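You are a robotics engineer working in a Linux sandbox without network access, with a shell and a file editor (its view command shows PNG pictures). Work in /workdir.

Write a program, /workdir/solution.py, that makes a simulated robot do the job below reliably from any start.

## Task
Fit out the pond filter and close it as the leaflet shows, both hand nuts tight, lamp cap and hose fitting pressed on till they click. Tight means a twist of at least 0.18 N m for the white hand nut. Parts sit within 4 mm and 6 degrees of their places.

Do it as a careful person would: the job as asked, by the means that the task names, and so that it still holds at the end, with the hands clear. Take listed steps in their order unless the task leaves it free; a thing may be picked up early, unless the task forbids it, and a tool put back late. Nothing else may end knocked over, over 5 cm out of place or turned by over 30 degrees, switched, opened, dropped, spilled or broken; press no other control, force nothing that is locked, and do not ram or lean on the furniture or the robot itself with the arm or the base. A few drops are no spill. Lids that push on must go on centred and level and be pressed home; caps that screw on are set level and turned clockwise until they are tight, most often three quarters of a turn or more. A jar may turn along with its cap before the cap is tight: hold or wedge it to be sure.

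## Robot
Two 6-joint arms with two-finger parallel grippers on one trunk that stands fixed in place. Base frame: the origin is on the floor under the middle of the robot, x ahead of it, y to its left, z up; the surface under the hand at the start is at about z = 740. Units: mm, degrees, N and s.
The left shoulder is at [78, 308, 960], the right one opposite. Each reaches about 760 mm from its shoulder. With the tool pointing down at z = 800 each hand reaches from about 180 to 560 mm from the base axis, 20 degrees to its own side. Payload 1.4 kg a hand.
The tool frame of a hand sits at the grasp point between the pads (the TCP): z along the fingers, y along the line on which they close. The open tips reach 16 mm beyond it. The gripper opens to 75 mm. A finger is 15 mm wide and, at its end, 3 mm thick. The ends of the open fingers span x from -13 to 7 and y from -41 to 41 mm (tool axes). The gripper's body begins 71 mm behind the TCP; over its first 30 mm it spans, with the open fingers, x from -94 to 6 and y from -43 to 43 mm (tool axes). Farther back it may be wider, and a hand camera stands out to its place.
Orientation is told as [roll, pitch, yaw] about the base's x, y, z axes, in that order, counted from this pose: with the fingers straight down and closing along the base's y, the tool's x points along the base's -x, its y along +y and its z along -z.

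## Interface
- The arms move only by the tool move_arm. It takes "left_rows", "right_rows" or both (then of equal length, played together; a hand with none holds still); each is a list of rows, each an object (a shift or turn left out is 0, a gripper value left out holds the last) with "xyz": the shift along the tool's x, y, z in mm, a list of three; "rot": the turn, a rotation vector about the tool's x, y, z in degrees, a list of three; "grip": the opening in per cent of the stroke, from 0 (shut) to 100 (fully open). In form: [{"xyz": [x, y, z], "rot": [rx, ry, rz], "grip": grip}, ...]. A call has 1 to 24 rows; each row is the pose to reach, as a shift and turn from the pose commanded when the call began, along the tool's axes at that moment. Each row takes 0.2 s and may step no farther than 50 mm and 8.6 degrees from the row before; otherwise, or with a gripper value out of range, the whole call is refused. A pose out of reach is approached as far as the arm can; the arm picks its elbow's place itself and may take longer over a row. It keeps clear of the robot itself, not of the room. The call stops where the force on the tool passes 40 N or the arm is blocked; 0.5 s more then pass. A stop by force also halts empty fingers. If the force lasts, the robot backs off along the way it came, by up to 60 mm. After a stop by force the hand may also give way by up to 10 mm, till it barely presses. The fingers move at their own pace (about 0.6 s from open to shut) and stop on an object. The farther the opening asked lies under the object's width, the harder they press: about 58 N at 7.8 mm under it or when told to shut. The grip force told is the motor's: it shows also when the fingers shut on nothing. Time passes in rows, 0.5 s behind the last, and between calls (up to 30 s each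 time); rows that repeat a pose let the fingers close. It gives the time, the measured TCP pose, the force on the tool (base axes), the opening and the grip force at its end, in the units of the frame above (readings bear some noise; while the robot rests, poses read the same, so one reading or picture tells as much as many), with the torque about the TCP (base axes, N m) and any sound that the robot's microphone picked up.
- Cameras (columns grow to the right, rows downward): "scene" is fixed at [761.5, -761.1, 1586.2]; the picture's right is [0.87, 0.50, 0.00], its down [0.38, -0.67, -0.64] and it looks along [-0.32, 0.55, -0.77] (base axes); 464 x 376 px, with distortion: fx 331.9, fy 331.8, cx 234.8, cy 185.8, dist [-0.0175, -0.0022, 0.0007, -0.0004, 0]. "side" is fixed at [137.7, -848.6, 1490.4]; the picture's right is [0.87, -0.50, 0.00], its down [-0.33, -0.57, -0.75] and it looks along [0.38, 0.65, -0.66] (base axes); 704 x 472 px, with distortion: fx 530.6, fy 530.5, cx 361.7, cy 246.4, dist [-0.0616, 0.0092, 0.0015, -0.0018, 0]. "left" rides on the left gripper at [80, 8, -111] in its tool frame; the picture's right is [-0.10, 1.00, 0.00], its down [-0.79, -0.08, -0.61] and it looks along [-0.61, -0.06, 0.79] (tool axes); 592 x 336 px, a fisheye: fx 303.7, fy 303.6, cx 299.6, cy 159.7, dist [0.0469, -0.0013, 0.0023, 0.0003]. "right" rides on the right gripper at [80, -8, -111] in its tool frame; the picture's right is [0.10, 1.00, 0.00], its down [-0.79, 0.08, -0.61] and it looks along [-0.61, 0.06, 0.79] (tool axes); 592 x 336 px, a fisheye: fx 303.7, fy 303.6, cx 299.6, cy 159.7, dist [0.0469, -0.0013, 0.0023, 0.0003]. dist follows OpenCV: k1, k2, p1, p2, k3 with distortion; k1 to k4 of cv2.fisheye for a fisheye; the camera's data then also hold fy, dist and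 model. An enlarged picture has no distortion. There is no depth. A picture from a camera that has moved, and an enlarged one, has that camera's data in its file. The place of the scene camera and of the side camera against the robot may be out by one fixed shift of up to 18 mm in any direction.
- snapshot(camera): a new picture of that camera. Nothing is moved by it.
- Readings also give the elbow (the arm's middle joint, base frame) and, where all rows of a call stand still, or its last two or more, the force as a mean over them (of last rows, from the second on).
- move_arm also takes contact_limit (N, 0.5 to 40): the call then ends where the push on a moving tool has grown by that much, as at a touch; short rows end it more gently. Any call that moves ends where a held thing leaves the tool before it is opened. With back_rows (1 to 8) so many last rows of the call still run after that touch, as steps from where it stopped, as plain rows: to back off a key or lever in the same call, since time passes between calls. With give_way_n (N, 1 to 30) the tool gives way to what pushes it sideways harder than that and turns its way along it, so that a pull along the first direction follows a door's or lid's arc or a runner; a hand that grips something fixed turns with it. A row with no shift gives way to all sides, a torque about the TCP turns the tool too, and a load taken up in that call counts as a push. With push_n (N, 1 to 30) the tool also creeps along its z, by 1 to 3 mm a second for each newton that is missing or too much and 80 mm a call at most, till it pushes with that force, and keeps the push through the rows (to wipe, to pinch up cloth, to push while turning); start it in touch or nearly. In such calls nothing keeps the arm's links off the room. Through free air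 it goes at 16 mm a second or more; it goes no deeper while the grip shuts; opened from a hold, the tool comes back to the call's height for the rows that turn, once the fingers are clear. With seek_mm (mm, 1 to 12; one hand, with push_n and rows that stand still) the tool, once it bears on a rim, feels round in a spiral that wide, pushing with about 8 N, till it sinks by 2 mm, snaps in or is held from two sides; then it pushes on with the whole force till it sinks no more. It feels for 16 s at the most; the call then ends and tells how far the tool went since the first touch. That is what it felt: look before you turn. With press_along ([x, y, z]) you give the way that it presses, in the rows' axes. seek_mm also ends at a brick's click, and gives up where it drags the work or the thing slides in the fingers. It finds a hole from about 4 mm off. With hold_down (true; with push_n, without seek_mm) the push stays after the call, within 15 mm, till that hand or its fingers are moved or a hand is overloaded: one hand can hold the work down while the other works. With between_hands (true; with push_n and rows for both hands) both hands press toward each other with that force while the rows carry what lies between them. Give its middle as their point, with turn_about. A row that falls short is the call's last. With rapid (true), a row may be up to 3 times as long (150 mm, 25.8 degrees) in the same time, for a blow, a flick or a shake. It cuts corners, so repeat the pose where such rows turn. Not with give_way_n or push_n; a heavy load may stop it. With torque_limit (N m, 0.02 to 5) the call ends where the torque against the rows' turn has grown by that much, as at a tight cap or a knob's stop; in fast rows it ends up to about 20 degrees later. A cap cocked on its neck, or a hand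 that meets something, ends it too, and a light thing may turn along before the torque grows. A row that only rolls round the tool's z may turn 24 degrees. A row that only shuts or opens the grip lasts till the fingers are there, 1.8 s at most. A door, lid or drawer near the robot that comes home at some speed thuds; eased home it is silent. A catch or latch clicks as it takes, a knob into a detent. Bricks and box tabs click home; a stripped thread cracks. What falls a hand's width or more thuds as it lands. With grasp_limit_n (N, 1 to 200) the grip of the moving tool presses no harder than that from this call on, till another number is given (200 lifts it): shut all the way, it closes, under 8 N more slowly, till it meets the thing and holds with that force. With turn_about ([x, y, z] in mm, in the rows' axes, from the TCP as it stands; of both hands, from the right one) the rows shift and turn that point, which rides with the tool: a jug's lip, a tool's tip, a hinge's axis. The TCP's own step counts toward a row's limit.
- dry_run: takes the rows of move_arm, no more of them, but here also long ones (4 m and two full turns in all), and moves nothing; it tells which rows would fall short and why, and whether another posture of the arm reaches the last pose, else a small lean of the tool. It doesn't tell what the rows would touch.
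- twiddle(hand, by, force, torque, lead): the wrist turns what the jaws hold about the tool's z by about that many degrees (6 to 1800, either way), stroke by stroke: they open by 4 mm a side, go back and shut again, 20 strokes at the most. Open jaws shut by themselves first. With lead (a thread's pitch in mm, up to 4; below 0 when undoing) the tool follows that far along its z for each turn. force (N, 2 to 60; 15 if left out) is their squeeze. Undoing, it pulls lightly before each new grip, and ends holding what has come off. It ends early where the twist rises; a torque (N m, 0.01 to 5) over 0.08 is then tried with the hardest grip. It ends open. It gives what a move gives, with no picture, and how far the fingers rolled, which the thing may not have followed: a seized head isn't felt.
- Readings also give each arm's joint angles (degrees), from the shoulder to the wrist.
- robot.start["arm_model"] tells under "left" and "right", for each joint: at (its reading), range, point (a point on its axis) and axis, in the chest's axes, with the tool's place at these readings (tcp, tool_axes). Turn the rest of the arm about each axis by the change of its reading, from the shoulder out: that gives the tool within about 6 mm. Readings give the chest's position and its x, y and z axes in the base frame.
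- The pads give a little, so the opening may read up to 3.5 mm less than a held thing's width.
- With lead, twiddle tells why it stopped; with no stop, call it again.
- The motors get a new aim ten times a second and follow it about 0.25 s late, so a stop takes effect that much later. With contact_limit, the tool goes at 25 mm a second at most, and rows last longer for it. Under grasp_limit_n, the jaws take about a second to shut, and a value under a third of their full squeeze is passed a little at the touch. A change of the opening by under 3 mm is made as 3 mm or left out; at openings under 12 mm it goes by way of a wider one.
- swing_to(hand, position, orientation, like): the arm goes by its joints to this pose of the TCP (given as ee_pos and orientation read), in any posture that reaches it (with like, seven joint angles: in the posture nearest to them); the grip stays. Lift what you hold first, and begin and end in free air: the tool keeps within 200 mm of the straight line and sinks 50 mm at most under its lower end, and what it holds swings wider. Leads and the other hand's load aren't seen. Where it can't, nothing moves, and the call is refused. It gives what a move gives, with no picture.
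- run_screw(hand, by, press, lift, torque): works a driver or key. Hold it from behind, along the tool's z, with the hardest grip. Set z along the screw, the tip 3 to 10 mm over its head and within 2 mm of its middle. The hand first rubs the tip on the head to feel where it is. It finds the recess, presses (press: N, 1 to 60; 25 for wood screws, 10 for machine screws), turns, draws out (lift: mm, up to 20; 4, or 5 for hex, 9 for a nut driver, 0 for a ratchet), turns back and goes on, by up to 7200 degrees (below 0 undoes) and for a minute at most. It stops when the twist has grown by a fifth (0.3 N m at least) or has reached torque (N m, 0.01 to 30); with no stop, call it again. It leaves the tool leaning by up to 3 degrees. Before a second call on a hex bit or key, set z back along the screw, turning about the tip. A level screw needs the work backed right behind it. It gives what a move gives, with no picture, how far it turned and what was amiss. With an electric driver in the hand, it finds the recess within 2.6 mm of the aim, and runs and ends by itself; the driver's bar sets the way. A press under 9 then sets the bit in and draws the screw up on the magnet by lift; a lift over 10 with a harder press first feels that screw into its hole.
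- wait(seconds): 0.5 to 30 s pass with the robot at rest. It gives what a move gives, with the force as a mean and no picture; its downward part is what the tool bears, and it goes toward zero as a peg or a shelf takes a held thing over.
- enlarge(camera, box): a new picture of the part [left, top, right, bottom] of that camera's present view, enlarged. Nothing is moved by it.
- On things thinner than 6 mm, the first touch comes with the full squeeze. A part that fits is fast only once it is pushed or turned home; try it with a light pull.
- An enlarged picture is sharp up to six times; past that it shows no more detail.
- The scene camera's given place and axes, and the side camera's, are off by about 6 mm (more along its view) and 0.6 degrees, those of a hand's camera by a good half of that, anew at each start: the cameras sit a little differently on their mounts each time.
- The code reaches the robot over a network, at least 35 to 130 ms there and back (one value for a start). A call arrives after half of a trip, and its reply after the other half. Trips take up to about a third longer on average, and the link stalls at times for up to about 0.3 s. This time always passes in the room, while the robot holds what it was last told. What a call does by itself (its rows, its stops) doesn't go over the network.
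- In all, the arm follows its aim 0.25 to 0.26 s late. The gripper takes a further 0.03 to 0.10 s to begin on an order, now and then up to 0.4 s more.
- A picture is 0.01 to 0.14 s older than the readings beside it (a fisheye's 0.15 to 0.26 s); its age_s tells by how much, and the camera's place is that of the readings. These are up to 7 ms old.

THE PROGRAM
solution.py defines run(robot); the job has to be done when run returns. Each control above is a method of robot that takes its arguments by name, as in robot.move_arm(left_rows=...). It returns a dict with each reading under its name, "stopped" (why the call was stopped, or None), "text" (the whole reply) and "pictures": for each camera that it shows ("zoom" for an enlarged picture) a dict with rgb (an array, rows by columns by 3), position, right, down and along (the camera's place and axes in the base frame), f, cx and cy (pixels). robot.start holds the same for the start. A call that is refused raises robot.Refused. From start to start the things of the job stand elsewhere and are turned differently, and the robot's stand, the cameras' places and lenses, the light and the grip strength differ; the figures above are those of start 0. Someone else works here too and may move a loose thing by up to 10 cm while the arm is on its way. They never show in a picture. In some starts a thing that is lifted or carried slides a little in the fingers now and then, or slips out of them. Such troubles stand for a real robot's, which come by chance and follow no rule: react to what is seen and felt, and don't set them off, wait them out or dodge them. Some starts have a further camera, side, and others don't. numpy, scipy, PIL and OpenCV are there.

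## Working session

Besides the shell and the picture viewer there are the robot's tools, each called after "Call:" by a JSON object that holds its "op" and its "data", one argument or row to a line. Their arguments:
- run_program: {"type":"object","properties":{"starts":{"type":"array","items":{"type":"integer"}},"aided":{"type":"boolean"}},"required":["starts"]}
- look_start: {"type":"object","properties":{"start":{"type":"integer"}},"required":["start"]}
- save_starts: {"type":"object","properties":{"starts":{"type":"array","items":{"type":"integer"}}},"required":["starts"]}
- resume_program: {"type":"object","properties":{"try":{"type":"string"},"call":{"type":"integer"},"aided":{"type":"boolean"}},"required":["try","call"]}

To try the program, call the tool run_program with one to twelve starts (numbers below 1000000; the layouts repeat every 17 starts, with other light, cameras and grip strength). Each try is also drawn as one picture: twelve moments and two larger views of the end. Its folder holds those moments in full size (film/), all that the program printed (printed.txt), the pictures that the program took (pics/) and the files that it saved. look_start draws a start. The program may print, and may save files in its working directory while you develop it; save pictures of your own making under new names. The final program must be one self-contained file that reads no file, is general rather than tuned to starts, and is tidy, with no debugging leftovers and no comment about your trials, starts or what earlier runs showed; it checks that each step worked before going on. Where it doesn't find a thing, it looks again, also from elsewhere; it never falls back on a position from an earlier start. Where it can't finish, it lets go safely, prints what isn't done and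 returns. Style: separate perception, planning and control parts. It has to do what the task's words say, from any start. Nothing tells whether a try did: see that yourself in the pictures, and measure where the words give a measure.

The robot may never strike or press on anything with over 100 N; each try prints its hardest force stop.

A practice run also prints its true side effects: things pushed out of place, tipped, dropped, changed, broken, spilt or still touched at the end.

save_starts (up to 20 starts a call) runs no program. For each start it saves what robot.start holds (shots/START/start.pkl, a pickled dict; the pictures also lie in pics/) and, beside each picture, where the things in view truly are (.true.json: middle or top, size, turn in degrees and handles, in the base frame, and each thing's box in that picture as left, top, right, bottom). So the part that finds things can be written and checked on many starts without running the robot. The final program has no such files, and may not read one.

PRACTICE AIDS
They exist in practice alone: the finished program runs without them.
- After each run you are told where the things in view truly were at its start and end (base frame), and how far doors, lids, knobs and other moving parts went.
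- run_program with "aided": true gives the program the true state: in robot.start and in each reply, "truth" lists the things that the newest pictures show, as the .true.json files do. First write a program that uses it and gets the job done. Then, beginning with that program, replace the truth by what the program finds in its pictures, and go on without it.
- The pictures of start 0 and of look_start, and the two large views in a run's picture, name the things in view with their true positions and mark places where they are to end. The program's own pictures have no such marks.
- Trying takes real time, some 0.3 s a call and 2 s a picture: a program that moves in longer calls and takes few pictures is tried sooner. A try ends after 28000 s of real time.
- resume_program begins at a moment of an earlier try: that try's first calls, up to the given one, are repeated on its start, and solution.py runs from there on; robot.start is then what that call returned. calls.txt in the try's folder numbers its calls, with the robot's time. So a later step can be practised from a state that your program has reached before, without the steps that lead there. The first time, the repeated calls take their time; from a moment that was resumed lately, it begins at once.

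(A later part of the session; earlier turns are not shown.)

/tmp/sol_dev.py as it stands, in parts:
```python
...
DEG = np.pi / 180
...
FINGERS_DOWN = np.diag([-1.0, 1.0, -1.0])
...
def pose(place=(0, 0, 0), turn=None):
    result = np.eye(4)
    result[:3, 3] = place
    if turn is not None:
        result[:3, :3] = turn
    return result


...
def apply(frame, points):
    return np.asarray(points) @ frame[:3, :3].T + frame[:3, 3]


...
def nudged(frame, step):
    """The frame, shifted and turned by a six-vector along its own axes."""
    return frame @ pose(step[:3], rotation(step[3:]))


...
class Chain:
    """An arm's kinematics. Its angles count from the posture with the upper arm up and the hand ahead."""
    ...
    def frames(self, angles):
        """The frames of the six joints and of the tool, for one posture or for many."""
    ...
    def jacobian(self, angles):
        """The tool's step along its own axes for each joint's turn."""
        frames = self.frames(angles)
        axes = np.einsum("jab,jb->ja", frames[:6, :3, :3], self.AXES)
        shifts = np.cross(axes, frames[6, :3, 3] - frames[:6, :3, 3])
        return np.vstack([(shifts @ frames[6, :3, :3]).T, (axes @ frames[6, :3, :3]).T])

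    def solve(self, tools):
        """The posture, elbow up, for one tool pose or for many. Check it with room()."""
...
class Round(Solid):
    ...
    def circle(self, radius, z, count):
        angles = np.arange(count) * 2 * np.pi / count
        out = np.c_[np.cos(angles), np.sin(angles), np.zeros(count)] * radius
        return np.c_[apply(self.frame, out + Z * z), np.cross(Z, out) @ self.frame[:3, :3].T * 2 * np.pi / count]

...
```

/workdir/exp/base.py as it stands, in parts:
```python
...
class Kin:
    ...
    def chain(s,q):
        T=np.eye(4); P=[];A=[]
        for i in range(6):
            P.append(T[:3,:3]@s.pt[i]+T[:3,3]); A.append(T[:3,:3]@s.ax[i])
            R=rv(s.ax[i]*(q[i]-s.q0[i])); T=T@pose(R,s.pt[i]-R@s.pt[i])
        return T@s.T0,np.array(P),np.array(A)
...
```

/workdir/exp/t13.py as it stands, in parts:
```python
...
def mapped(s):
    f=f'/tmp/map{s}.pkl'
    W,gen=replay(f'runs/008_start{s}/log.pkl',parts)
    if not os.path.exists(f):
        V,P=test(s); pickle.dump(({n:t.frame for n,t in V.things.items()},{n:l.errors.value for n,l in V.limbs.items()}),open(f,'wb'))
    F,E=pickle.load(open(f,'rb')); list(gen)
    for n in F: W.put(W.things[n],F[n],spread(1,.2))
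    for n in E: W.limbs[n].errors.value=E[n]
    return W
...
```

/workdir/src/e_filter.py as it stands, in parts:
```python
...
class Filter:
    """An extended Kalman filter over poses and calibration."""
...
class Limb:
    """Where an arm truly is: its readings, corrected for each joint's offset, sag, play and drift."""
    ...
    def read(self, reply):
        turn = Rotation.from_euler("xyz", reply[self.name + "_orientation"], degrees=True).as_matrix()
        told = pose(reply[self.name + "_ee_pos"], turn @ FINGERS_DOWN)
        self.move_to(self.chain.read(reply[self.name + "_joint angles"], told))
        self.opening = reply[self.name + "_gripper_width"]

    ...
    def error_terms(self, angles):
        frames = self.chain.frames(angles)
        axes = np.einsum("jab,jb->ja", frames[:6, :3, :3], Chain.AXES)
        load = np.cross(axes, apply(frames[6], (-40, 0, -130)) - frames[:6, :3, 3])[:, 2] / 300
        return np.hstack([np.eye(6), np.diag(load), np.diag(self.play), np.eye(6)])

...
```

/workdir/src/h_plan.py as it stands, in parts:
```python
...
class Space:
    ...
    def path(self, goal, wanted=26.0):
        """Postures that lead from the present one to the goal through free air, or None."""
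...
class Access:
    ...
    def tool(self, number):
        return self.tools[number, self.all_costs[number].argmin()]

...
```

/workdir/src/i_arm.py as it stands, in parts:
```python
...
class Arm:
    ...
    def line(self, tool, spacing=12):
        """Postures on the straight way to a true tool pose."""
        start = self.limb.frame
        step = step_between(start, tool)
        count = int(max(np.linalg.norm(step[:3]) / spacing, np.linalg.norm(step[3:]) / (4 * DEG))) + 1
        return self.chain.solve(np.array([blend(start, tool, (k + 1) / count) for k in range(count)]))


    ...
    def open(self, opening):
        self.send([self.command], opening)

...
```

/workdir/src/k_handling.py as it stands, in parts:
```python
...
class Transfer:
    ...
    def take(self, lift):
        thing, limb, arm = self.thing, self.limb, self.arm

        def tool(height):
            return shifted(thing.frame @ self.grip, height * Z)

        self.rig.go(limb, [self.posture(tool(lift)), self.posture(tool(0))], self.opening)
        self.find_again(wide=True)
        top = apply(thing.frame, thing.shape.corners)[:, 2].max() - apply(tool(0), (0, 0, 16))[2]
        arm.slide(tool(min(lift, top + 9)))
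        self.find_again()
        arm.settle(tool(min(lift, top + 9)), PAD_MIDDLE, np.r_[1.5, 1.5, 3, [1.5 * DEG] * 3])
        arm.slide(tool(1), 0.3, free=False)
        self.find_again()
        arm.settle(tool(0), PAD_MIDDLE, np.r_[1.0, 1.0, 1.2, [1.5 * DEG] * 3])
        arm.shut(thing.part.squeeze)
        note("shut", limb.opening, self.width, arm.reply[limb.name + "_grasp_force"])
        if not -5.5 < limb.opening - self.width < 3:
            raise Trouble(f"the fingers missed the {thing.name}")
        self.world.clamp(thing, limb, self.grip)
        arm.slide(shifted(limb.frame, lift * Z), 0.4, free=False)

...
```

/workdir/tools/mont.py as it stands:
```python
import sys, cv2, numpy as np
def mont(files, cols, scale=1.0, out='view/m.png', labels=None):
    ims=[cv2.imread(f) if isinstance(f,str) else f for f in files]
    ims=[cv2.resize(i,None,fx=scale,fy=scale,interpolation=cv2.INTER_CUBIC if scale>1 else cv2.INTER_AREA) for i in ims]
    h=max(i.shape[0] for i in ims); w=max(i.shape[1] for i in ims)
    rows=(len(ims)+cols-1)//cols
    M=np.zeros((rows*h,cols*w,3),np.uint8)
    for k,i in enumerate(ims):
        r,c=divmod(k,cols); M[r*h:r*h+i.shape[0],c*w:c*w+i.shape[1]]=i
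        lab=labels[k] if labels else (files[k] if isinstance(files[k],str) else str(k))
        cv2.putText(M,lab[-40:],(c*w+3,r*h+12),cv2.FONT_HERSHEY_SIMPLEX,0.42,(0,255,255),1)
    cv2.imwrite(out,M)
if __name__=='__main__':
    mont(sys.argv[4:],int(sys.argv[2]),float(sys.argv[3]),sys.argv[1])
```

```bash
cd /workdir && grep -v track runs/012_start0/log.txt | cut -c1-190 | head -120
```

```text
  24    37 == BEGIN yellow divider cpu 18
  24    37   leg ([('left', array([541.,  -1., 748.]), 30)], np.float64(9.7))
  29    60   settle [ 1.7 -0.1  1.  -0.3 -0.3  0.2]
  30    62   settle [ 0.2 -0.2 -0.2 -0.1  0.3 -0. ]
  32    65   settle [ 1.2 -1.1  0.6 -0.2 -0.2  0. ]
  33    66   settle [ 1.2 -1.   0.5 -0.2 -0.2  0. ]
  34    68   settle [ 1.1 -0.9  0.5 -0.2 -0.2  0. ]
  35    70   settle [ 1.  -0.9  0.4 -0.2 -0.1  0. ]
  36    71   settle [ 0.9 -0.5  0.1 -0.1 -0.1  0. ]
  37    73   shut 3.2 4 35.7
  44    86   inspect yellow divider [  3.   -4.5 109. ] [-0.5  0.  -0.2] sd [0.2 0.2 0.2] [0.1 0.1 0.1] grip [-2.  -0.1  1.6 -0.1 -0.6 -0.2]
  45    89   settle [ 1.9 -0.8 -0.6 -0.4 -0.5 -0. ]
  46    91   settle [ 0.8  0.  -0.7 -0.2 -0.3  0. ]
  48    91   inspect yellow divider [ -0.7  -0.6 104.9] [-0.1 -0.   0.1] sd [0.2 0.2 0.2] [0.1 0.1 0.1] grip [-2.  -0.1  1.7 -0.1 -0.6 -0.2]
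  48    91   settle [ 1.1 -1.7 -0.4 -0.3 -0.5 -0.1]
  49    93   settle [ 1.3 -1.5 -0.6 -0.2 -0.4 -0.1]
  50    94   settle [ 1.3 -1.6  0.3 -0.3 -0.6 -0.1]
  51    96   settle [ 1.4 -1.6  0.2 -0.3 -0.6 -0.1]
  52    98   settle [ 1.2 -1.7  0.2 -0.3 -0.6 -0.1]
  53    99   settle [ 1.1 -1.7  0.3 -0.3 -0.6 -0.1]
  54   101   settle [ 0.6 -1.2 -0.  -0.2 -0.4 -0.1]
  55   102   settle [ 0.4 -0.9  0.2 -0.2 -0.5 -0.1]
  56   104   dropped 99 93.6
  56   104   settle [ 1.3 -1.6 -0.3 -0.7 -1.1 -0.1]
  57   106   settle [-0.3  0.4  3.2 -0.4 -0.9 -0. ]
  58   108   settle [-0.4  0.6  3.2 -0.4 -0.9 -0. ]
  59   109   settle [-0.6  0.7  3.3 -0.4 -0.9 -0. ]
  60   111   settle [-0.5  0.2  2.9 -0.3 -0.9 -0.1]
  61   112   settle [-0.9  0.1  3.1 -0.3 -0.9 -0.1]
  62   114   settle [-0.9 -0.3  3.  -0.3 -0.9 -0.1]
  63   116   settle [-0.7  0.3  3.  -0.2 -1.  -0.1]
  64   117   settle [-0.8  0.1  2.8 -0.3 -0.9 -0.1]
  67   119   inspect yellow divider [ 0.1 -0.9 84.9] [-1.  -0.2  0. ] sd [0.2 0.2 0.2] [0.1 0.1 0.1] grip [-2.  -0.1  1.8 -0.1 -0.5 -0.2]
  67   119   settle [-0.1  0.7  3.7 -0.4 -1.2 -0. ]
  68   121   settle [-0.1  0.5  3.6 -0.4 -1.2 -0. ]
  69   123   settle [ 0.   0.7  3.5 -0.4 -1.2  0. ]
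  70   124   settle [-0.   0.3  3.4 -0.5 -1.1  0.7]
  71   126   settle [-0.4  0.9  3.4 -0.4 -1.1  0.3]
  72   127   settle [-0.3  0.4  3.3 -0.4 -1.1  0.3]
  73   129   settle [-0.2  0.9  3.3 -0.4 -1.1  0.3]
  74   130   settle [-1.1 -0.8  3.1 -0.5 -1.   0.1]
  75   132   settle [ 0.2  1.6  3.1 -0.3 -1.1  0.4]
  77   135   dropped 88 83.49
  82   146   press 6.0 [ 1.  -0.6  9.  20.  20.  10. ] [505.2  10.4 829.2]
  83   146   seated 0.35
  85   146   inspect yellow divider [ 0.1 -1.5  0.7] [-0.5 -0.3 -0.2] sd [0.2 0.2 0.2] [0.1 0.1 0.1] grip [-2.1 -0.   1.8 -0.1 -0.6 -0.2]
  90   152   left yellow divider [-0.1 -0.9  0.7] [-0.4 -0.1 -0.2] sd [0.4 0.4 0.4] [0.2 0.2 0.3] grip 
  90   152 == BEGIN white divider cpu 25
  90   152   leg ([('right', array([ 507., -102.,  746.]), 15)], np.float64(6.3))
  96   164   settle [-0.8 -0.3 -0.1 -0.1  0.4 -0. ]
  98   166   settle [ 1.5 -0.3 -1.2  0.1 -0.  -0.1]
  99   168   settle [ 0.3  0.4 -1.   0.3  0.3 -0.5]
 100   170   shut 3.2 4 35.2
 108   185   inspect white divider [-11.9  -4.2 117.7] [-0.1  0.5  0.3] sd [1.7 0.3 0.3] [0.1 0.1 0.1] grip [ 0.9  0.1  0.7 -0.1 -0.3 -0.1]
 109   189   settle [ 3.9 -0.   1.9  0.4 -1.5 -0. ]
 110   190   settle [ 0.7  0.1  1.6  0.5 -0.7  0.1]
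 111   192   settle [ 0.7 -0.1  1.6  0.5 -0.6  0.3]
 112   194   settle [ 0.6  0.3  1.6  0.6 -0.6  0.3]
 113   195   settle [ 0.5  0.3  1.5  0.6 -0.6  0.3]
 114   197   settle [ 0.6  0.3  1.5  0.6 -0.6  0.3]
 115   198   settle [ 0.5  0.3  1.4  0.6 -0.5  0.3]
 116   200   settle [ 0.6  0.3  1.5  0.6 -0.6  0.3]
 117   201   settle [ 0.6  0.3  1.4  0.6 -0.5  0.3]
 120   203   inspect white divider [ -4.9  -5.3 102. ] [ 0.3 -0.3 -0.4] sd [1.8 0.4 0.3] [0.1 0.1 0.1] grip [ 0.5  0.  -0.1 -0.2 -0.3 -0. ]
 120   203   settle [ 5.9 -7.2  0.9  0.5 -0.3  0.6]
 121   205   settle [ 1.3 -0.9 -0.2  0.5  0.   0.1]
 122   207   settle [ 1.1 -0.4 -0.1  0.6 -0.   0.1]
 123   208   settle [-0.7 -1.2 -0.2  0.5  0.2 -0.1]
 124   210   settle [-0.5 -1.1 -0.1  0.5  0.2 -0.2]
 125   212   settle [-0.9 -0.1 -0.1  0.7  0.3 -0.2]
 126   214   dropped 99 99.69
 127   215   settle [-0.6 -0.3  1.5  0.8 -0.1 -0.1]
 128   217   settle [-0.4 -0.6  1.4  0.7 -0.1 -0.1]
 129   219   settle [-0.4 -0.6  1.4  0.7 -0.1 -0.1]
 130   220   settle [-0.3 -0.5  1.4  0.7 -0.1 -0.1]
 131   222   settle [-0.3 -0.5  1.4  0.7 -0.1 -0.1]
 132   223   settle [-0.3 -0.6  1.4  0.7 -0.1 -0.1]
 133   225   settle [-0.3 -0.6  1.3  0.7 -0.1 -0.1]
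 134   226   settle [-0.4 -0.6  1.2  0.7 -0.  -0.1]
 135   228   settle [-0.5 -0.6  1.2  0.7 -0.  -0.1]
 138   230   inspect white divider [ -0.4   1.4 104.1] [ 1.1 -0.3  0.3] sd [2.1 0.5 0.4] [0.2 0.2 0.2] grip [-2.7  0.1 -3.4 -0.2 -1.1 -0.1]
 138   230   settle [ 0.9  0.7 -0.1  0.7  0.3 -0.5]
 139   233   dropped 99 101.94
 140   234   settle [ 0.4 -0.1  0.5  0.8  0.2 -0.2]
 142   234   inspect white divider [  3.2   1.9 102.2] [ 1.4 -0.2 -0. ] sd [2.2 0.5 0.4] [0.2 0.2 0.2] grip [ 0.4 -0.3 -3.9 -0.3 -1.   0. ]
 142   234   settle [0.9 4.9 0.8 0.8 0.6 0. ]
 143   237   settle [ 1.4  2.8  0.8  0.3  0.5 -0. ]
 144   239   settle [-1.5 -0.2 -0.3 -0.1  0.9 -0.1]
 145   240   settle [ 1.6  1.   1.1  0.1  0.3 -0.1]
 146   242   settle [ 1.   0.7  0.9  0.1  0.4 -0.2]
 147   244   settle [-4.7 -1.8 -1.8 -0.3  1.4 -0.2]
 148   245   settle [ 1.7  0.9  1.   0.2  0.4 -0.2]
 149   247   settle [ 1.6  0.6  0.8 -0.   0.4 -0.1]
 150   248   settle [-0.1 -0.5  0.  -0.2  0.6 -0.2]
 151   250   dropped 99 101.78
 152   252   settle [ 0.2  0.5  0.6 -0.1  0.5 -0.1]
 154   252   inspect white divider [-10.8  -3.7 103.3] [1.3 1.  1.3] sd [2.  0.5 0.3] [0.1 0.1 0.2] grip [ 1.3 -0.3 -2.6 -0.2 -0.5 -0.1]
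 154   252   settle [  2.3 -12.5   0.3  -0.2   0.8  -2. ]
 155   254   settle [-1.5 -1.2  0.5 -0.1  0.7 -0.3]
 156   256   settle [-1.2 -1.2  0.5 -0.1  0.7 -0.3]
 157   257   settle [-0.7 -1.   0.4 -0.1  0.6 -0.3]
 158   259   settle [-0.2 -0.9  0.6 -0.1  0.6 -0.3]
 159   261   dropped 99 102.05
 160   262   settle [-1.6 -1.2  0.6 -0.1  0.6 -0.2]
 161   264   settle [-1.  -0.8  0.3 -0.   0.5 -0.1]
 163   264   inspect white divider [  3.   17.4 102.4] [ 0.8  0.4 -0.5] sd [0.6 0.3 0.2] [0.1 0.2 0.2] grip [-0.3 -0.1 -3.9 -0.1 -0.8 -0. ]
 163   264   settle [-19.1  10.7   0.7   0.1   0.3   0.8]
 164   267   settle [-2.9  2.3  2.1  0.4 -0.6  0.1]
 165   268   settle [ 0.6  1.5  2.   0.2 -1.   0. ]
 166   270   settle [ 0.5  1.   1.9  0.1 -1.   0. ]
 167   271   settle [ 0.2  0.8  1.8  0.1 -1.   0.3]
 168   273   settle [ 0.3  0.7  1.7  0.  -1.   0.4]
 169   274   settle [-0.1  0.6  1.7  0.  -0.9  0.6]
 170   276   settle [-0.2  0.7  1.6 -0.  -0.9  0.6]
 171   278   settle [-0.   0.3  1.6 -0.1 -0.9  0.6]
 173   281   dropped 99 90.97
 173   281   settle [ 0.8  0.6  0.9  0.2 -1.4  0.5]
 174   283   settle [-0.9 -0.7  4.9  0.2 -1.4  0.5]
 175   284   settle [-0.5  0.   4.7  0.3 -1.4 -0.2]
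 176   286   settle [-0.6 -0.   4.7  0.3 -1.4 -0.2]
```

```bash
cd /workdir && grep track runs/012_start0/log.txt | cut -c1-150 | head -64; python tools/mont.py view/m.png 4 0.66 $(ls runs/012_start0/ov/*.jpg | sed -n '4,7p;19,22p')
```

```text
  27    58    track l yellow divider sup 0.91 mer 0.91 n 204  [-0.4 -0.3  0.9] [0.1 1.3 0.1]
  29    60    track l yellow divider sup 0.89 mer 0.89 n 189  [0.3 0.5 0.2] [0.1 0.1 0.1]
  32    65    track l yellow divider sup 0.74 mer 0.74 n 238  [-0.5 -1.2 -0.2] [-0.2  0.1 -0. ]
  41    86    track l tank sup 0.85 mer 0.85 n 458  [-1.2  3.5  1.4] [ 0.2 -0.1  0.2]
  41    86    track l yellow divider sup 0.96 mer 0.96 n 162  [ 0.1 -2.3 -0.6] [-0.5  0.   0.2]
  42    86    track l tank sup 0.98 mer 0.98 n 323  [-0.2 -0.2  0.1] [0.1 0.1 0.1]
  42    86    track l yellow divider sup 0.95 mer 0.95 n 178  [-0.  -0.3 -0.6] [ 0.2  0.  -0. ]
  43    86    track r tank sup 0.95 mer 0.95 n 360  [-1.6 -3.3 -1.2] [-0.  -0.1  0.1]
  43    86    track r yellow divider sup 0.84 mer 0.84 n 163  [-0.3  0.4  1.3] [-0.1 -0.1  0. ]
  44    86    track r tank sup 0.87 mer 0.87 n 229  [-0.2 -0.1 -0.2] [ 0.1  0.  -0. ]
  44    86    track r yellow divider sup 0.87 mer 0.87 n 340  [-0.5  0.1  0.5] [ 0.1 -0.2  0. ]
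  47    91    track l tank sup 0.97 mer 0.97 n 323  [1.6 0.2 0.9] [ 0.2  0.1 -0.1]
  47    91    track l yellow divider sup 0.95 mer 0.95 n 180  [ 0.1 -0.4 -0.1] [-0.1  0.1 -0. ]
  48    91    track r tank sup 0.92 mer 0.92 n 215  [-0.2  0.2 -0.2] [ 0.1  0.  -0. ]
  48    91    track r yellow divider sup 0.86 mer 0.86 n 339  [-0.3  0.3  0.4] [ 0.2 -0.1 -0. ]
  66   119    track l tank sup 0.89 mer 0.89 n 329  [0.1 1.  2.5] [0.3 0.  0. ]
  66   119    track l yellow divider sup 0.95 mer 0.95 n 182  [ 0.  -0.5 -0.1] [-0.2  0.1  0. ]
  67   119    track r tank sup 0.91 mer 0.91 n 247  [-0.2  0.3 -0.8] [ 0.1  0.  -0.1]
  67   119    track r yellow divider sup 0.92 mer 0.92 n 323  [-0.4  0.7  0.1] [ 0.3 -0.2 -0. ]
  84   146    track l tank sup 0.87 mer 0.87 n 400 WIDE [-0.5  3.3 -0.4] [0.6 0.3 0.4]
  84   146    track l yellow divider sup 0.00 mer 0.00 n 0  [0. 0. 0.] [0. 0. 0.]
  85   146    track r tank sup 0.92 mer 0.92 n 260  [ 1.9 -1.5 -0.5] [-0.1  0.2 -0.4]
  85   146    track r yellow divider sup 0.90 mer 0.90 n 220  [ 1.3 -0.1  0.2] [-0.1 -0.2  0.2]
  89   152    track l yellow divider sup 0.85 mer 0.66 n 150  [0.4 0.1 1.1] [ 0.1 -0.1 -0.1]
  90   152    track r yellow divider sup 0.94 mer 0.94 n 259  [-0.3 -0.4 -1. ] [-0.2 -0.1  0.1]
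  94   162    track r white divider sup 0.99 mer 0.99 n 253  [-3.8  0.2  0.9] [ 0.1  1.7 -0.1]
  96   164    track r white divider sup 0.96 mer 0.96 n 254  [-1.2  1.   0.3] [0.2 0.4 0. ]
  98   166    track r white divider sup 0.90 mer 0.90 n 262  [-0.   0.1  0.4] [ 0.2  0.1 -0. ]
 105   185    track r tank sup 0.93 mer 0.93 n 358  [-0.7  0.7  0.3] [ 0.1 -0.1  0.1]
 105   185    track r white divider sup 0.88 mer 0.88 n 187  [-0.1 -1.2  0.1] [-0.4  0.1  0.1]
 106   185    track r tank sup 0.99 mer 0.99 n 264  [ 0.1 -0.1  0.2] [ 0.1 -0.1 -0. ]
 106   185    track r white divider sup 0.90 mer 0.90 n 153  [-0.  -0.2  1. ] [0.2 0.1 0. ]
 107   185    track l tank sup 0.88 mer 0.88 n 569  [0.1 2.2 1.7] [ 0.1 -0.4  0.1]
 107   185    track l white divider sup 0.96 mer 0.96 n 152  [-0.2  0.4 -0.8] [-0.1 -0.   0. ]
 108   185    track l tank sup 0.83 mer 0.83 n 166 WIDE [9.7 1.8 0.2] [0.2 0.  0.3]
 108   185    track l white divider sup 0.97 mer 0.97 n 291  [-0.2  0.3  0.1] [ 0.1 -0.   0.1]
 119   203    track r tank sup 0.93 mer 0.93 n 265  [-3.4 -2.2  0.2] [ 0.  -0.1 -0.1]
 119   203    track r white divider sup 0.87 mer 0.87 n 156  [ 0.  -0.3  0.3] [-0.2  0.  -0. ]
 120   203    track l tank sup 0.80 mer 0.80 n 155 WIDE [9.2 8.7 0.4] [0.1 0.1 0.2]
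 120   203    track l white divider sup 0.94 mer 0.94 n 280  [-1.5  1.1  1.8] [0.2 0.2 0.1]
 137   230    track r tank sup 0.94 mer 0.94 n 257 WIDE [-10.2  -9.8   1.8] [ 0.5  0.2 -0.1]
 137   230    track r white divider sup 0.87 mer 0.87 n 154  [ 0.1 -0.5  0.3] [-0.1  0.   0. ]
 138   230    track l tank sup 0.66 mer 0.66 n 154 WIDE [ 7.5 14.9  0.7] [ 0.  -0.1  0. ]
 138   230    track l white divider sup 0.91 mer 0.91 n 293 WIDE [-0.9  3.8  4. ] [0.9 0.  0.1]
 141   234    track r tank sup 0.95 mer 0.95 n 278 WIDE [-14.7 -14.5   0.5] [ 0.1  0.2 -0. ]
 141   234    track r white divider sup 0.85 mer 0.85 n 153 WIDE [ 0.5 -5.5 -0.8] [-0.9  0.1 -0.1]
 142   234    track l tank sup 0.66 mer 0.66 n 156 WIDE [10.8 13.5  0.8] [-0.3 -0.1  0.1]
 142   234    track l white divider sup 0.90 mer 0.90 n 295  [-0.3  5.7  1.1] [ 1.   0.2 -0.1]
 153   252    track r tank sup 0.96 mer 0.96 n 256  [-3.4 -6.8 -3.6] [-0.7 -0.2 -0.6]
 153   252    track r white divider sup 0.87 mer 0.87 n 154  [ 0.1  0.  -0.3] [ 0.2 -0.  -0. ]
 154   252    track l tank sup 0.70 mer 0.70 n 164 WIDE [12.5  9.   0.8] [-0.  -0.1 -0.5]
 154   252    track l white divider sup 0.91 mer 0.91 n 301  [-0.9 -1.8 -1.9] [-0.6 -0.1  0.2]
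 162   264    track r tank sup 0.73 mer 0.73 n 253 WIDE [ -4.7 -12.7   1.3] [0.7 0.  0.5]
 162   264    track r white divider sup 0.79 mer 0.79 n 155  [-0.  -0.1  0.1] [-0.1  0.1 -0. ]
 163   264    track l tank sup 0.70 mer 0.70 n 118  [ 0.6 -2.3  1.1] [-0.2  0.   0.2]
 163   264    track l white divider sup 0.93 mer 0.93 n 297 WIDE [-0.6  1.9  1.5] [ 0.4 -0.1 -0.1]
 183   295    track r tank sup 0.99 mer 0.99 n 320 WIDE [-16.1   0.5  -2.6] [-0.1  0.   0. ]
 183   295    track r white divider sup 0.86 mer 0.86 n 153  [ 0.1 -0.4 -0.4] [ 0.5  0.2 -0. ]
 184   295    track l tank sup 0.63 mer 0.63 n 217  [2.7 2.7 0.6] [-0.5 -0.1 -0.5]
 184   295    track l white divider sup 0.89 mer 0.89 n 307 WIDE [-2.3 -0.6 -1.2] [-0.6  0.7  0.6]
 206   331    track r tank sup 0.99 mer 0.99 n 277  [-0.1 -2.7 -2.7] [-0.2 -0.1  0.2]
 206   331    track r white divider sup 0.89 mer 0.89 n 151  [ 1.4 -0.2 -0.3] [ 0.2 -0.8 -0.6]
 207   331    track l tank sup 0.56 mer 0.56 n 165  [-0.   0.8  0.5] [-0.1 -0.1  0.2]
 207   331    track l white divider sup 0.88 mer 0.88 n 295  [-1.1  0.2  0.3] [-0.1 -0.   0.1]
```

View /workdir/view/m.png

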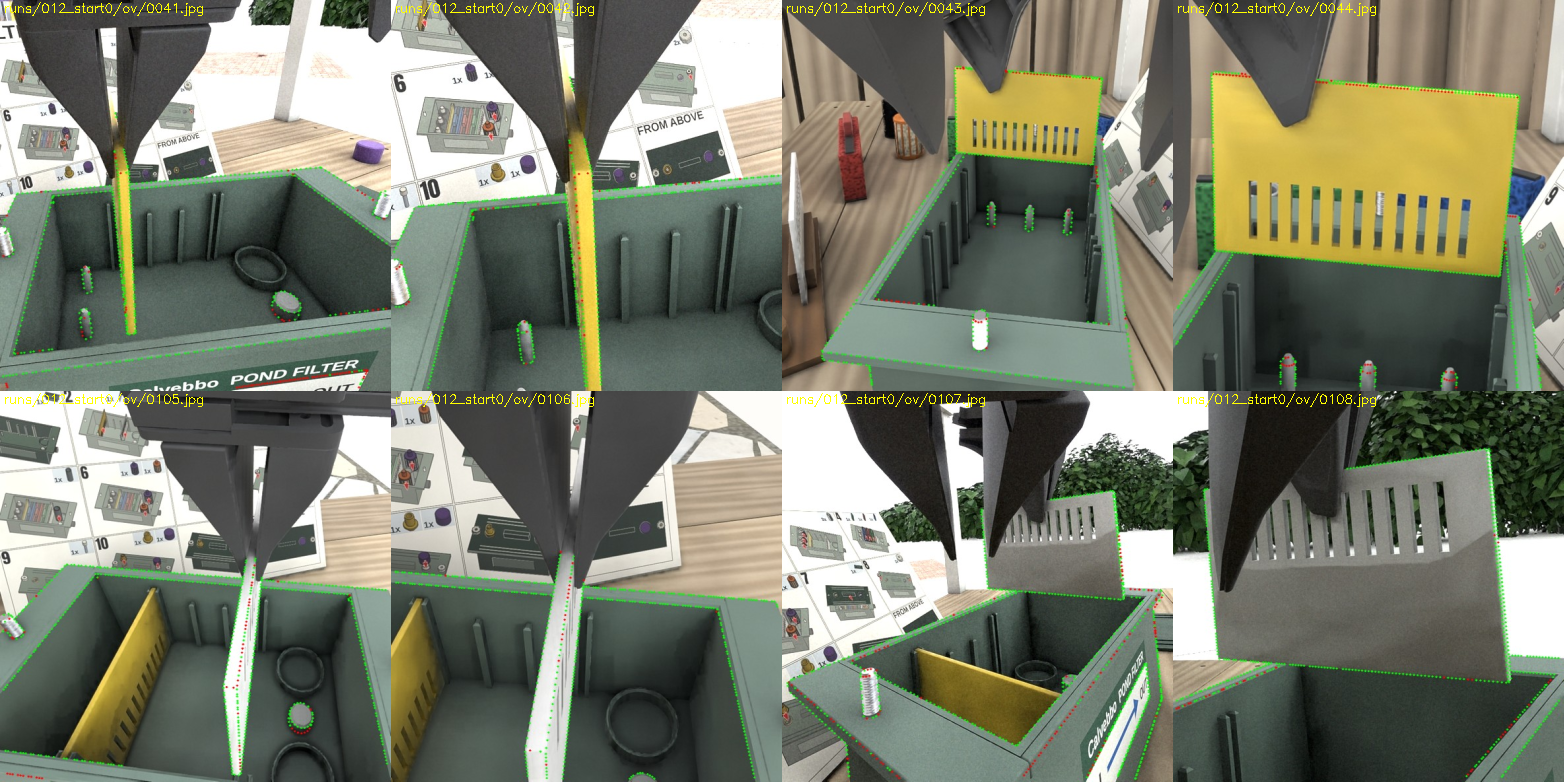

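```bash
cd /workdir && cat > tools/calls.py <<'E'
import sys; sys.path[:0]=['/workdir/tools']
from dev import *
def load(run):
    L=[]; f=open(run+'/replies.pkl','rb')
    while True:
        try: L.append(pickle.load(f))
        except EOFError: return L
def calls(run):
    L=load(run); st=L[0][2]; limbs={n:Limb(n,st,Filter()) for n in('left','right')}; cmd={}; out=[]
    for i,(name,k,r) in enumerate(L):
        if name=='swing_to':
            n=k['hand']; cmd[n]=pose(k['position'],Rotation.from_euler('xyz',k['orientation'],degrees=True).as_matrix()@FINGERS_DOWN); limbs[n].read(r)
        if name=='move_arm':
            n='left' if 'left_rows' in k else 'right'; l=limbs[n]; q0=l.angles
            Ts=np.array([nudged(cmd[n],np.r_[w['xyz'],np.radians(w['rot'])]) for w in k[n+'_rows']]); cmd[n]=Ts[-1]; l.read(r)
            out.append((i,n,q0/DEG,l.chain.solve(Ts)/DEG,l.angles/DEG,r,l))
    return out
if __name__=='__main__':
    a,b=map(int,sys.argv[2:4])
    for i,n,q0,cs,q1,r,l in calls(sys.argv[1]):
        if a<=i<=b and len(cs)>2:
            T=l.chain.tool(q1*DEG); w=np.r_[np.array(r.get(n+'_mean force',r[n+'_wrist_force']))@T[:3,:3],np.array(r[n+'_wrist_torque'])@T[:3,:3]*1000]
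            tau=l.chain.jacobian(q1*DEG).T@w/1000
            f=lambda v:' '.join('%5.2f'%x for x in v)
            print('%3d'%i,n[0],'want',f((cs[-1]-q0)[1:4]),'| got',f((q1-q0)[1:4]),'| hold-q',f((cs[-2]-q1)[1:4]),'| end-q',f((cs[-1]-q1)[1:4]),'| tau',f(tau[1:4]),'| q',q1[1:4].round())
E
python tools/calls.py runs/012_start0 28 136
```

```text
 28 l want  1.86  0.49 -3.17 | got  2.31  0.69 -2.92 | hold-q  0.85  0.88 -1.36 | end-q -0.45 -0.20 -0.24 | tau  0.17 -0.06 -0.13 | q [ 5. 40. 21.]
 30 l want -0.74 -0.16 -0.04 | got -0.56  0.02 -0.01 | hold-q -1.43 -0.18 -0.04 | end-q -0.18 -0.18 -0.04 | tau -0.04 -0.26 -0.17 | q [ 5. 40. 21.]
 31 l want  4.12  2.90 -7.13 | got  4.27  3.24 -7.26 | hold-q  1.11  0.73 -1.01 | end-q -0.15 -0.34  0.13 | tau -0.03 -0.13 -0.07 | q [ 9. 44. 13.]
 33 l want -0.03 -0.16 -0.45 | got -0.01 -0.01  0.00 | hold-q -0.03 -0.15 -1.59 | end-q -0.03 -0.15 -0.45 | tau -0.23 -0.34 -0.14 | q [ 9. 44. 13.]
 34 l want -0.03 -0.16 -0.42 | got  0.01 -0.02 -0.01 | hold-q -0.05 -0.14 -1.54 | end-q -0.05 -0.14 -0.41 | tau -0.07  0.24  0.23 | q [ 9. 44. 13.]
 35 l want -0.03 -0.16 -0.40 | got -0.01 -0.01  0.01 | hold-q -0.02 -0.15 -1.54 | end-q -0.02 -0.15 -0.40 | tau  0.03  0.18  0.16 | q [ 9. 44. 13.]
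 36 l want -0.03 -0.16 -0.37 | got -0.02  0.00 -0.09 | hold-q -0.02 -0.16 -1.41 | end-q -0.02 -0.16 -0.28 | tau  0.10  0.13  0.07 | q [ 9. 44. 13.]
 38 l want -5.98 -5.60 11.35 | got -5.81 -5.11 11.35 | hold-q -1.42 -1.57  1.13 | end-q -0.17 -0.49  0.00 | tau  0.54  0.93  0.44 | q [ 3. 38. 25.]
 39 l want 41.27 -74.92 30.92 | got 40.87 -73.85 30.91 | hold-q  1.66 -2.15  1.14 | end-q  0.41 -1.07  0.01 | tau  1.15  1.62  1.19 | q [ 44. -35.  56.]
 40 r want 40.82 -30.37 -10.82 | got 41.06 -30.38 -10.61 | hold-q  1.19 -1.08 -1.21 | end-q -0.23  0.01 -0.21 | tau -0.06 -0.07 -0.02 | q [ 29. -23.  70.]
 45 l want  0.03  0.90 -1.67 | got -0.08  1.24 -1.35 | hold-q  0.11  0.78 -1.45 | end-q  0.11 -0.35 -0.31 | tau  0.27  0.15  0.02 | q [ 44. -34.  54.]
 46 l want  0.26 -0.20 -0.69 | got  0.05 -0.06 -0.39 | hold-q  1.50 -0.14 -1.44 | end-q  0.20 -0.14 -0.30 | tau  0.52  0.68  0.48 | q [ 44. -34.  54.]
 49 l want  0.01 -0.20 -0.32 | got -0.04  0.05 -0.03 | hold-q  0.05 -0.25 -1.43 | end-q  0.05 -0.25 -0.29 | tau  0.22  0.11  0.01 | q [ 44. -34.  54.]
 50 l want  0.18 -0.20 -0.34 | got  0.17  0.01  0.01 | hold-q  1.32 -0.21 -1.49 | end-q  0.02 -0.21 -0.35 | tau  0.48  0.58  0.40 | q [ 44. -34.  54.]
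 51 l want  0.01 -0.20 -0.36 | got -0.03  0.02 -0.01 | hold-q  0.03 -0.22 -1.48 | end-q  0.03 -0.22 -0.34 | tau  0.28  0.18  0.08 | q [ 44. -34.  54.]
 52 l want  0.01 -0.20 -0.36 | got  0.01 -0.01 -0.01 | hold-q  0.00 -0.19 -1.49 | end-q  0.00 -0.19 -0.35 | tau  0.38  0.12 -0.07 | q [ 44. -34.  54.]
 53 l want  0.01 -0.20 -0.35 | got  0.02 -0.03  0.01 | hold-q -0.01 -0.17 -1.50 | end-q -0.01 -0.17 -0.36 | tau  0.40  0.13 -0.08 | q [ 44. -34.  54.]
 54 l want  0.01 -0.20 -0.34 | got -0.07  0.11 -0.19 | hold-q  0.08 -0.31 -1.28 | end-q  0.08 -0.31 -0.14 | tau -0.74 -1.02 -0.72 | q [ 44. -34.  54.]
 55 l want  0.01 -0.20 -0.22 | got  0.06 -0.08  0.04 | hold-q -0.05 -0.12 -1.40 | end-q -0.05 -0.12 -0.26 | tau -0.16 -0.24 -0.17 | q [ 44. -34.  54.]
 56 l want  1.23 -0.20 -0.04 | got  1.15 -0.12 -0.14 | hold-q  1.38 -0.08  0.10 | end-q  0.08 -0.08  0.10 | tau  0.23 -0.01 -0.14 | q [ 45. -34.  54.]
 57 l want -1.46  2.95 -2.86 | got -0.29  2.68 -2.53 | hold-q -2.46  1.39 -1.47 | end-q -1.16  0.27 -0.34 | tau -0.69 -1.54 -1.30 | q [ 45. -32.  51.]
 58 l want -0.73 -0.20 -0.04 | got  0.04 -0.09  0.05 | hold-q -2.07 -0.11 -0.09 | end-q -0.77 -0.11 -0.09 | tau  0.08 -0.29 -0.37 | q [ 45. -32.  51.]
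 59 l want -0.75 -0.20 -0.04 | got  0.05 -0.11  0.06 | hold-q -2.09 -0.09 -0.11 | end-q -0.79 -0.09 -0.11 | tau  0.29 -0.09 -0.27 | q [ 45. -32.  51.]
 60 l want -0.79 -0.20  0.12 | got -0.10  0.13 -0.06 | hold-q -1.99 -0.33  1.32 | end-q -0.69 -0.33  0.18 | tau -0.56 -1.34 -1.20 | q [ 45. -32.  51.]
 61 l want -0.68 -0.20 -0.04 | got  0.06 -0.10  0.05 | hold-q -2.05 -0.10 -0.09 | end-q -0.75 -0.10 -0.09 | tau  0.75  0.28 -0.10 | q [ 45. -32.  51.]
 62 l want -0.76 -0.20  0.10 | got -0.05  0.07 -0.03 | hold-q -2.01 -0.27  1.26 | end-q -0.71 -0.27  0.12 | tau -0.34 -0.91 -0.82 | q [ 45. -32.  51.]
 63 l want -0.69 -0.20 -0.04 | got  0.03 -0.07  0.04 | hold-q -2.02 -0.13 -0.08 | end-q -0.72 -0.13 -0.08 | tau -0.26 -0.50 -0.40 | q [ 45. -32.  51.]
 64 l want -0.72 -0.20  0.10 | got -0.02 -0.00  0.02 | hold-q -2.00 -0.20  1.22 | end-q -0.70 -0.20  0.08 | tau  1.11  0.69  0.13 | q [ 45. -32.  51.]
 65 l want -0.66 -0.20 -0.04 | got -0.05  0.02  0.02 | hold-q -1.90 -0.22 -0.06 | end-q -0.61 -0.22 -0.06 | tau -0.39 -0.86 -0.74 | q [ 45. -32.  51.]
 68 l want -0.86 -0.20 -0.04 | got -0.04  0.02 -0.00 | hold-q -2.12 -0.22 -0.04 | end-q -0.83 -0.22 -0.04 | tau -0.07 -0.56 -0.59 | q [ 45. -32.  51.]
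 69 l want -0.83 -0.20 -0.04 | got -0.01 -0.01  0.00 | hold-q -2.13 -0.19 -0.04 | end-q -0.83 -0.19 -0.04 | tau  0.54  0.03 -0.27 | q [ 45. -32.  51.]
 70 l want -0.82 -0.20 -0.04 | got -0.04  0.04 -0.04 | hold-q -2.08 -0.24 -0.00 | end-q -0.78 -0.24 -0.00 | tau -0.18 -0.78 -0.76 | q [ 45. -32.  51.]
 71 l want -0.80 -0.20 -0.04 | got  0.04 -0.08  0.01 | hold-q -2.14 -0.12 -0.05 | end-q -0.84 -0.12 -0.05 | tau  0.34 -0.22 -0.43 | q [ 45. -32.  51.]
 72 l want -0.81 -0.20  0.03 | got -0.01 -0.01  0.08 | hold-q -2.10 -0.19  1.09 | end-q -0.80 -0.19 -0.05 | tau  0.12 -0.34 -0.45 | q [ 45. -32.  51.]
 73 l want -0.78 -0.20 -0.04 | got  0.00 -0.02 -0.02 | hold-q -2.08 -0.18 -0.02 | end-q -0.78 -0.18 -0.02 | tau  0.75  0.33 -0.05 | q [ 45. -32.  51.]
 74 l want -0.77 -0.20 -0.04 | got -0.04  0.03 -0.01 | hold-q -2.03 -0.23 -0.03 | end-q -0.73 -0.23 -0.03 | tau  0.22 -0.02 -0.15 | q [ 45. -32.  51.]
 75 l want -0.74 -0.20 -0.04 | got -0.01 -0.01  0.01 | hold-q -2.03 -0.19 -0.05 | end-q -0.73 -0.19 -0.05 | tau -0.10 -0.34 -0.32 | q [ 45. -32.  51.]
 76 l want -0.72 -0.20 -0.04 | got -0.01  0.01 -0.00 | hold-q -2.01 -0.21 -0.04 | end-q -0.71 -0.21 -0.04 | tau -0.32 -0.76 -0.67 | q [ 45. -32.  51.]
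 77 l want  0.56 -0.20 -0.04 | got  0.38 -0.18  0.05 | hold-q  1.48 -0.02 -0.09 | end-q  0.18 -0.02 -0.09 | tau  1.09  1.27  0.80 | q [ 45. -32.  51.]
 78 l want -1.28  7.40 -7.39 | got -0.48  7.77 -7.92 | hold-q -2.10  0.75 -0.61 | end-q -0.80 -0.37  0.53 | tau  0.19 -0.06 -0.16 | q [ 45. -24.  43.]
 79 l want  0.03  3.23 -3.85 | got -0.06  2.80 -3.09 | hold-q  0.09  1.55 -1.90 | end-q  0.09  0.43 -0.76 | tau  0.53  0.76  0.50 | q [ 45. -21.  40.]
 80 l want  1.27  3.34 -4.82 | got  1.03  3.31 -4.51 | hold-q  1.54  1.15 -1.45 | end-q  0.24  0.03 -0.31 | tau -0.05  0.52  0.52 | q [ 46. -18.  36.]
 81 l want  1.73  2.40 -4.15 | got  1.72  2.02 -3.50 | hold-q  1.31  1.50 -1.80 | end-q  0.01  0.38 -0.66 | tau -0.13 -0.05  0.05 | q [ 48. -16.  32.]
 82 l want  3.66  2.44  4.95 | got  0.08  0.09  0.20 | hold-q  3.59  2.35  4.75 | end-q  3.59  2.35  4.75 | tau -4.65 -3.10 -0.85 | q [ 48. -16.  32.]
 88 l want -3.18 -20.56 23.51 | got -2.20 -19.97 23.02 | hold-q  0.32 -1.72  1.62 | end-q -0.98 -0.59  0.49 | tau  1.67  1.95  1.26 | q [ 45. -36.  55.]
 91 l want -56.70 44.24 27.42 | got -57.10 44.13 27.43 | hold-q -0.90  1.24  1.13 | end-q  0.40  0.11 -0.01 | tau -0.15 -0.02  0.14 | q [-12.   8.  83.]
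 92 r want  1.65 20.51 -17.71 | got  1.53 20.63 -17.70 | hold-q  1.53  0.95 -1.03 | end-q  0.12 -0.12 -0.01 | tau  0.12  0.29  0.21 | q [31. -2. 53.]
 95 r want  2.00 -0.17 -1.17 | got  1.90 -0.01 -1.42 | hold-q  1.52 -1.23 -0.77 | end-q  0.11 -0.16  0.25 | tau -0.27 -0.23 -0.04 | q [33. -2. 51.]
 97 r want  2.40  2.91 -4.90 | got  2.35  2.92 -4.62 | hold-q  1.48  1.06 -1.27 | end-q  0.05 -0.02 -0.28 | tau -0.62 -0.81 -0.37 | q [35.  1. 47.]
 99 r want  0.16 -0.07 -0.01 | got  0.03  0.01  0.01 | hold-q  1.56 -0.08 -0.02 | end-q  0.13 -0.08 -0.02 | tau  0.05  0.29  0.24 | q [35.  1. 47.]
101 r want -3.15 -5.74  8.81 | got -2.42 -5.38  8.80 | hold-q -2.16 -1.44  1.00 | end-q -0.73 -0.35  0.01 | tau  0.10 -0.27 -0.33 | q [33. -5. 55.]
102 r want  5.87 -48.55 24.97 | got  4.23 -46.93 23.63 | hold-q  1.08  0.06  0.49 | end-q  1.64 -1.62  1.34 | tau  1.45  2.36  2.22 | q [ 37. -52.  79.]
103 r want 13.97 -0.53  0.36 | got 13.75 -0.95  0.74 | hold-q  1.65 -0.67  0.61 | end-q  0.22  0.41 -0.38 | tau  1.01  1.55  1.42 | q [ 51. -53.  80.]
104 l want 37.63 -0.61 -66.66 | got 37.49 -1.73 -66.33 | hold-q  1.40 -0.03 -1.48 | end-q  0.14  1.12 -0.33 | tau -0.82 -1.23 -0.65 | q [26.  6. 16.]
109 r want -2.70  7.89 -5.15 | got -2.45  8.48 -4.88 | hold-q -1.71  0.44 -1.22 | end-q -0.26 -0.59 -0.27 | tau  0.32  0.34  0.23 | q [ 48. -44.  75.]
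110 r want -0.48 -0.03 -1.07 | got -0.03 -0.02 -0.80 | hold-q -1.90 -0.01 -1.22 | end-q -0.45 -0.01 -0.27 | tau  0.21 -0.23 -0.44 | q [ 48. -44.  74.]
111 r want -0.44 -0.03 -0.04 | got  0.00 -0.00 -0.00 | hold-q -1.89 -0.03 -0.04 | end-q -0.44 -0.03 -0.04 | tau  0.35 -0.03 -0.28 | q [ 48. -44.  74.]
112 r want -0.44 -0.03 -0.04 | got -0.02  0.01  0.01 | hold-q -1.87 -0.03 -0.06 | end-q -0.42 -0.03 -0.06 | tau  0.33  0.13 -0.06 | q [ 48. -44.  74.]
113 r want -0.43 -0.03 -0.04 | got -0.00 -0.01 -0.01 | hold-q -1.87 -0.01 -0.04 | end-q -0.42 -0.01 -0.04 | tau -1.08 -1.36 -1.00 | q [ 48. -44.  74.]
114 r want -0.41 -0.03 -0.04 | got -0.01  0.01  0.01 | hold-q -1.86 -0.04 -0.06 | end-q -0.41 -0.04 -0.06 | tau  0.36  0.25  0.06 | q [ 48. -44.  74.]
115 r want -0.42 -0.03 -0.04 | got -0.02 -0.01  0.00 | hold-q -1.85 -0.01 -0.05 | end-q -0.40 -0.01 -0.05 | tau -0.37 -0.93 -0.94 | q [ 48. -44.  74.]
116 r want -0.39 -0.03 -0.04 | got -0.03  0.06 -0.03 | hold-q -1.81 -0.09 -0.01 | end-q -0.36 -0.09 -0.01 | tau -0.04 -0.36 -0.43 | q [ 48. -44.  74.]
117 r want -0.40 -0.03 -0.04 | got -0.02  0.03 -0.02 | hold-q -1.83 -0.06 -0.03 | end-q -0.38 -0.06 -0.03 | tau  0.43  0.08 -0.21 | q [ 48. -44.  74.]
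118 r want -0.39 -0.03 -0.04 | got -0.02  0.01  0.02 | hold-q -1.83 -0.04 -0.06 | end-q -0.38 -0.04 -0.06 | tau -0.58 -1.11 -1.03 | q [ 48. -44.  74.]
121 r want  0.02 -0.73 -0.04 | got -0.01 -0.55 -0.04 | hold-q  0.03 -1.21 -0.00 | end-q  0.03 -0.18 -0.00 | tau -0.41 -0.86 -0.81 | q [ 48. -45.  74.]
122 r want  0.02 -0.03 -0.16 | got  0.02  0.01 -0.00 | hold-q  0.01 -0.04 -1.11 | end-q  0.01 -0.04 -0.16 | tau  0.40  0.52  0.40 | q [ 48. -45.  74.]
123 r want  0.02 -0.03 -0.21 | got -0.00  0.00 -0.30 | hold-q  0.03 -0.03 -0.86 | end-q  0.03 -0.03  0.09 | tau -0.88 -1.23 -0.99 | q [ 48. -45.  74.]
124 r want  0.03 -0.03  0.08 | got  0.01  0.02  0.02 | hold-q  0.01 -0.05  1.02 | end-q  0.01 -0.05  0.07 | tau  0.17  0.03 -0.08 | q [ 48. -45.  74.]
125 r want  0.03 -0.03 -0.04 | got  0.00 -0.00 -0.01 | hold-q  0.02 -0.03 -0.03 | end-q  0.02 -0.03 -0.03 | tau  0.43  0.40  0.21 | q [ 48. -45.  74.]
126 r want  1.52 -0.03 -0.04 | got  0.54  0.01 -0.07 | hold-q  2.44 -0.04  0.02 | end-q  0.98 -0.04  0.02 | tau -0.42  0.36  0.74 | q [ 49. -45.  74.]
127 r want -0.50 -0.03 -0.04 | got -0.10 -0.07  0.05 | hold-q -1.86  0.04 -0.10 | end-q -0.41  0.04 -0.10 | tau -0.63 -1.23 -1.16 | q [ 49. -45.  74.]
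128 r want -0.37 -0.03 -0.04 | got -0.05  0.09 -0.06 | hold-q -1.76 -0.12  0.01 | end-q -0.31 -0.12  0.01 | tau  0.18 -0.33 -0.55 | q [ 49. -44.  74.]
129 r want -0.36 -0.03 -0.04 | got -0.01 -0.01 -0.00 | hold-q -1.80 -0.02 -0.04 | end-q -0.35 -0.02 -0.04 | tau -0.44 -1.12 -1.15 | q [ 49. -45.  74.]
130 r want -0.35 -0.03 -0.04 | got -0.01  0.01  0.02 | hold-q -1.79 -0.04 -0.06 | end-q -0.34 -0.04 -0.06 | tau -1.13 -1.81 -1.55 | q [ 49. -44.  74.]
131 r want -0.35 -0.03 -0.04 | got -0.01  0.01  0.01 | hold-q -1.79 -0.04 -0.06 | end-q -0.34 -0.04 -0.06 | tau -0.49 -1.09 -1.05 | q [ 49. -44.  74.]
132 r want -0.35 -0.03 -0.04 | got  0.00 -0.00 -0.00 | hold-q -1.80 -0.02 -0.04 | end-q -0.35 -0.02 -0.04 | tau -0.67 -0.87 -0.66 | q [ 49. -44.  74.]
133 r want -0.35 -0.03 -0.04 | got -0.02 -0.01  0.00 | hold-q -1.78 -0.02 -0.05 | end-q -0.33 -0.02 -0.05 | tau  0.43  0.07 -0.22 | q [ 49. -44.  74.]
134 r want -0.32 -0.03 -0.04 | got  0.02 -0.08  0.02 | hold-q -1.80  0.05 -0.06 | end-q -0.35  0.05 -0.06 | tau  0.03 -0.29 -0.39 | q [ 49. -45.  74.]
135 r want -0.30 -0.03 -0.04 | got -0.01 -0.01  0.00 | hold-q -1.74 -0.02 -0.05 | end-q -0.29 -0.02 -0.05 | tau -0.51 -0.75 -0.61 | q [ 49. -45.  74.]
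136 r want -0.29 -0.03 -0.04 | got -0.04 -0.04 -0.03 | hold-q -1.70  0.01 -0.02 | end-q -0.25  0.01 -0.02 | tau -0.79 -1.37 -1.21 | q [ 49. -45.  74.]
```

```bash
cd /workdir && cat > exp/t15.py <<'E'
import sys; sys.path[:0]=['/workdir/tools']
import calls as C
from calls import *
import os
def load2(run): return pickle.load(open(run+'/log.pkl','rb')) if os.path.exists(run+'/log.pkl') else load(run)
C.load=load2
def collect(runs):
    R=[]
    for run in runs:
        for i,n,q0,cs,q1,r,l in C.calls(run):
            if len(cs)<5 or abs(cs[-2]-cs[-4]).max()>1e-3: continue
            if r[n+'_grasp_force']>5 and q1[1]>-99 and l.chain.tool(q1*DEG)[2,3]<935: continue
            F=l.chain.frames(q1*DEG); axes=np.einsum("jab,jb->ja",F[:6,:3,:3],Chain.AXES)
            pts=[(F[2,:3,3],0.6),(F[3,:3,3],0.8),(apply(F[6],(-40,0,-130)),1.3)]
            load=np.array([sum(m*9.81*-np.cross(axes[j],p-F[j,:3,3])[2]/1000 for k,(p,m) in enumerate(pts) if j<=k+1 or k==2) for j in range(6)])
            for j in range(6):
                way=np.sign(cs[-2,j]-cs[-1,j])
                if abs(cs[-2,j]-cs[-1,j])>.02 and (q1-q0)[j]*way>.5: R.append((runs.index(run),n=='left',j,way,load[j],cs[-2,j]-q1[j],abs(q1-q0)[j]))
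    return np.array(R)
runs=sorted(glob.glob('runs/00[89]*')+glob.glob('runs/01*'))
R=collect(runs); im=np.full((600,1500,3),255,np.uint8)
for j in range(6):
    S=R[R[:,2]==j]; A=np.c_[np.ones(len(S)),S[:,3],S[:,4],S[:,3]*abs(S[:,4])]; th=np.linalg.lstsq(A,S[:,5],rcond=None)[0] if j else np.r_[np.linalg.lstsq(A[:,:2],S[:,5],rcond=None)[0],0,0]
    print(j,len(S),th.round(3),'res',np.std(S[:,5]-A@th).round(2),'load range',S[:,4].min().round(1),S[:,4].max().round(1))
    o=np.array([j%3*500,j//3*300+150]); lo,hi=S[:,4].min()-.1,S[:,4].max()+.1
    for g in range(-2,3): cv2.line(im,(int(o[0]),int(o[1]+g*55)),(int(o[0]+490),int(o[1]+g*55)),(200,200,200))
    for s in S: cv2.circle(im,(int(o[0]+(s[4]-lo)/(hi-lo)*490),int(o[1]-s[5]*55)),2,[(255,0,0),(0,0,255),(0,160,0)][max(0,int(s[0])-len(runs)+3)],-1)
cv2.imwrite('view/m.png',im)
E
python exp/t15.py
```

```text
0 264 [-0.    0.49  0.    0.  ] res 0.13 load range 0.0 0.0
1 386 [-0.02  0.27 -0.03  0.16] res 0.2 load range 3.1 10.7
2 503 [-0.44  1.01  0.05  0.01] res 0.32 load range 4.6 5.9
3 437 [ 0.04  1.08 -0.17  0.35] res 0.26 load range -0.0 0.9
4 269 [-0.01  1.16  0.78 -0.  ] res 0.18 load range -0.3 0.2
5 276 [ -0.01   0.92 -10.49 -54.56] res 0.18 load range -0.0 0.0
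```

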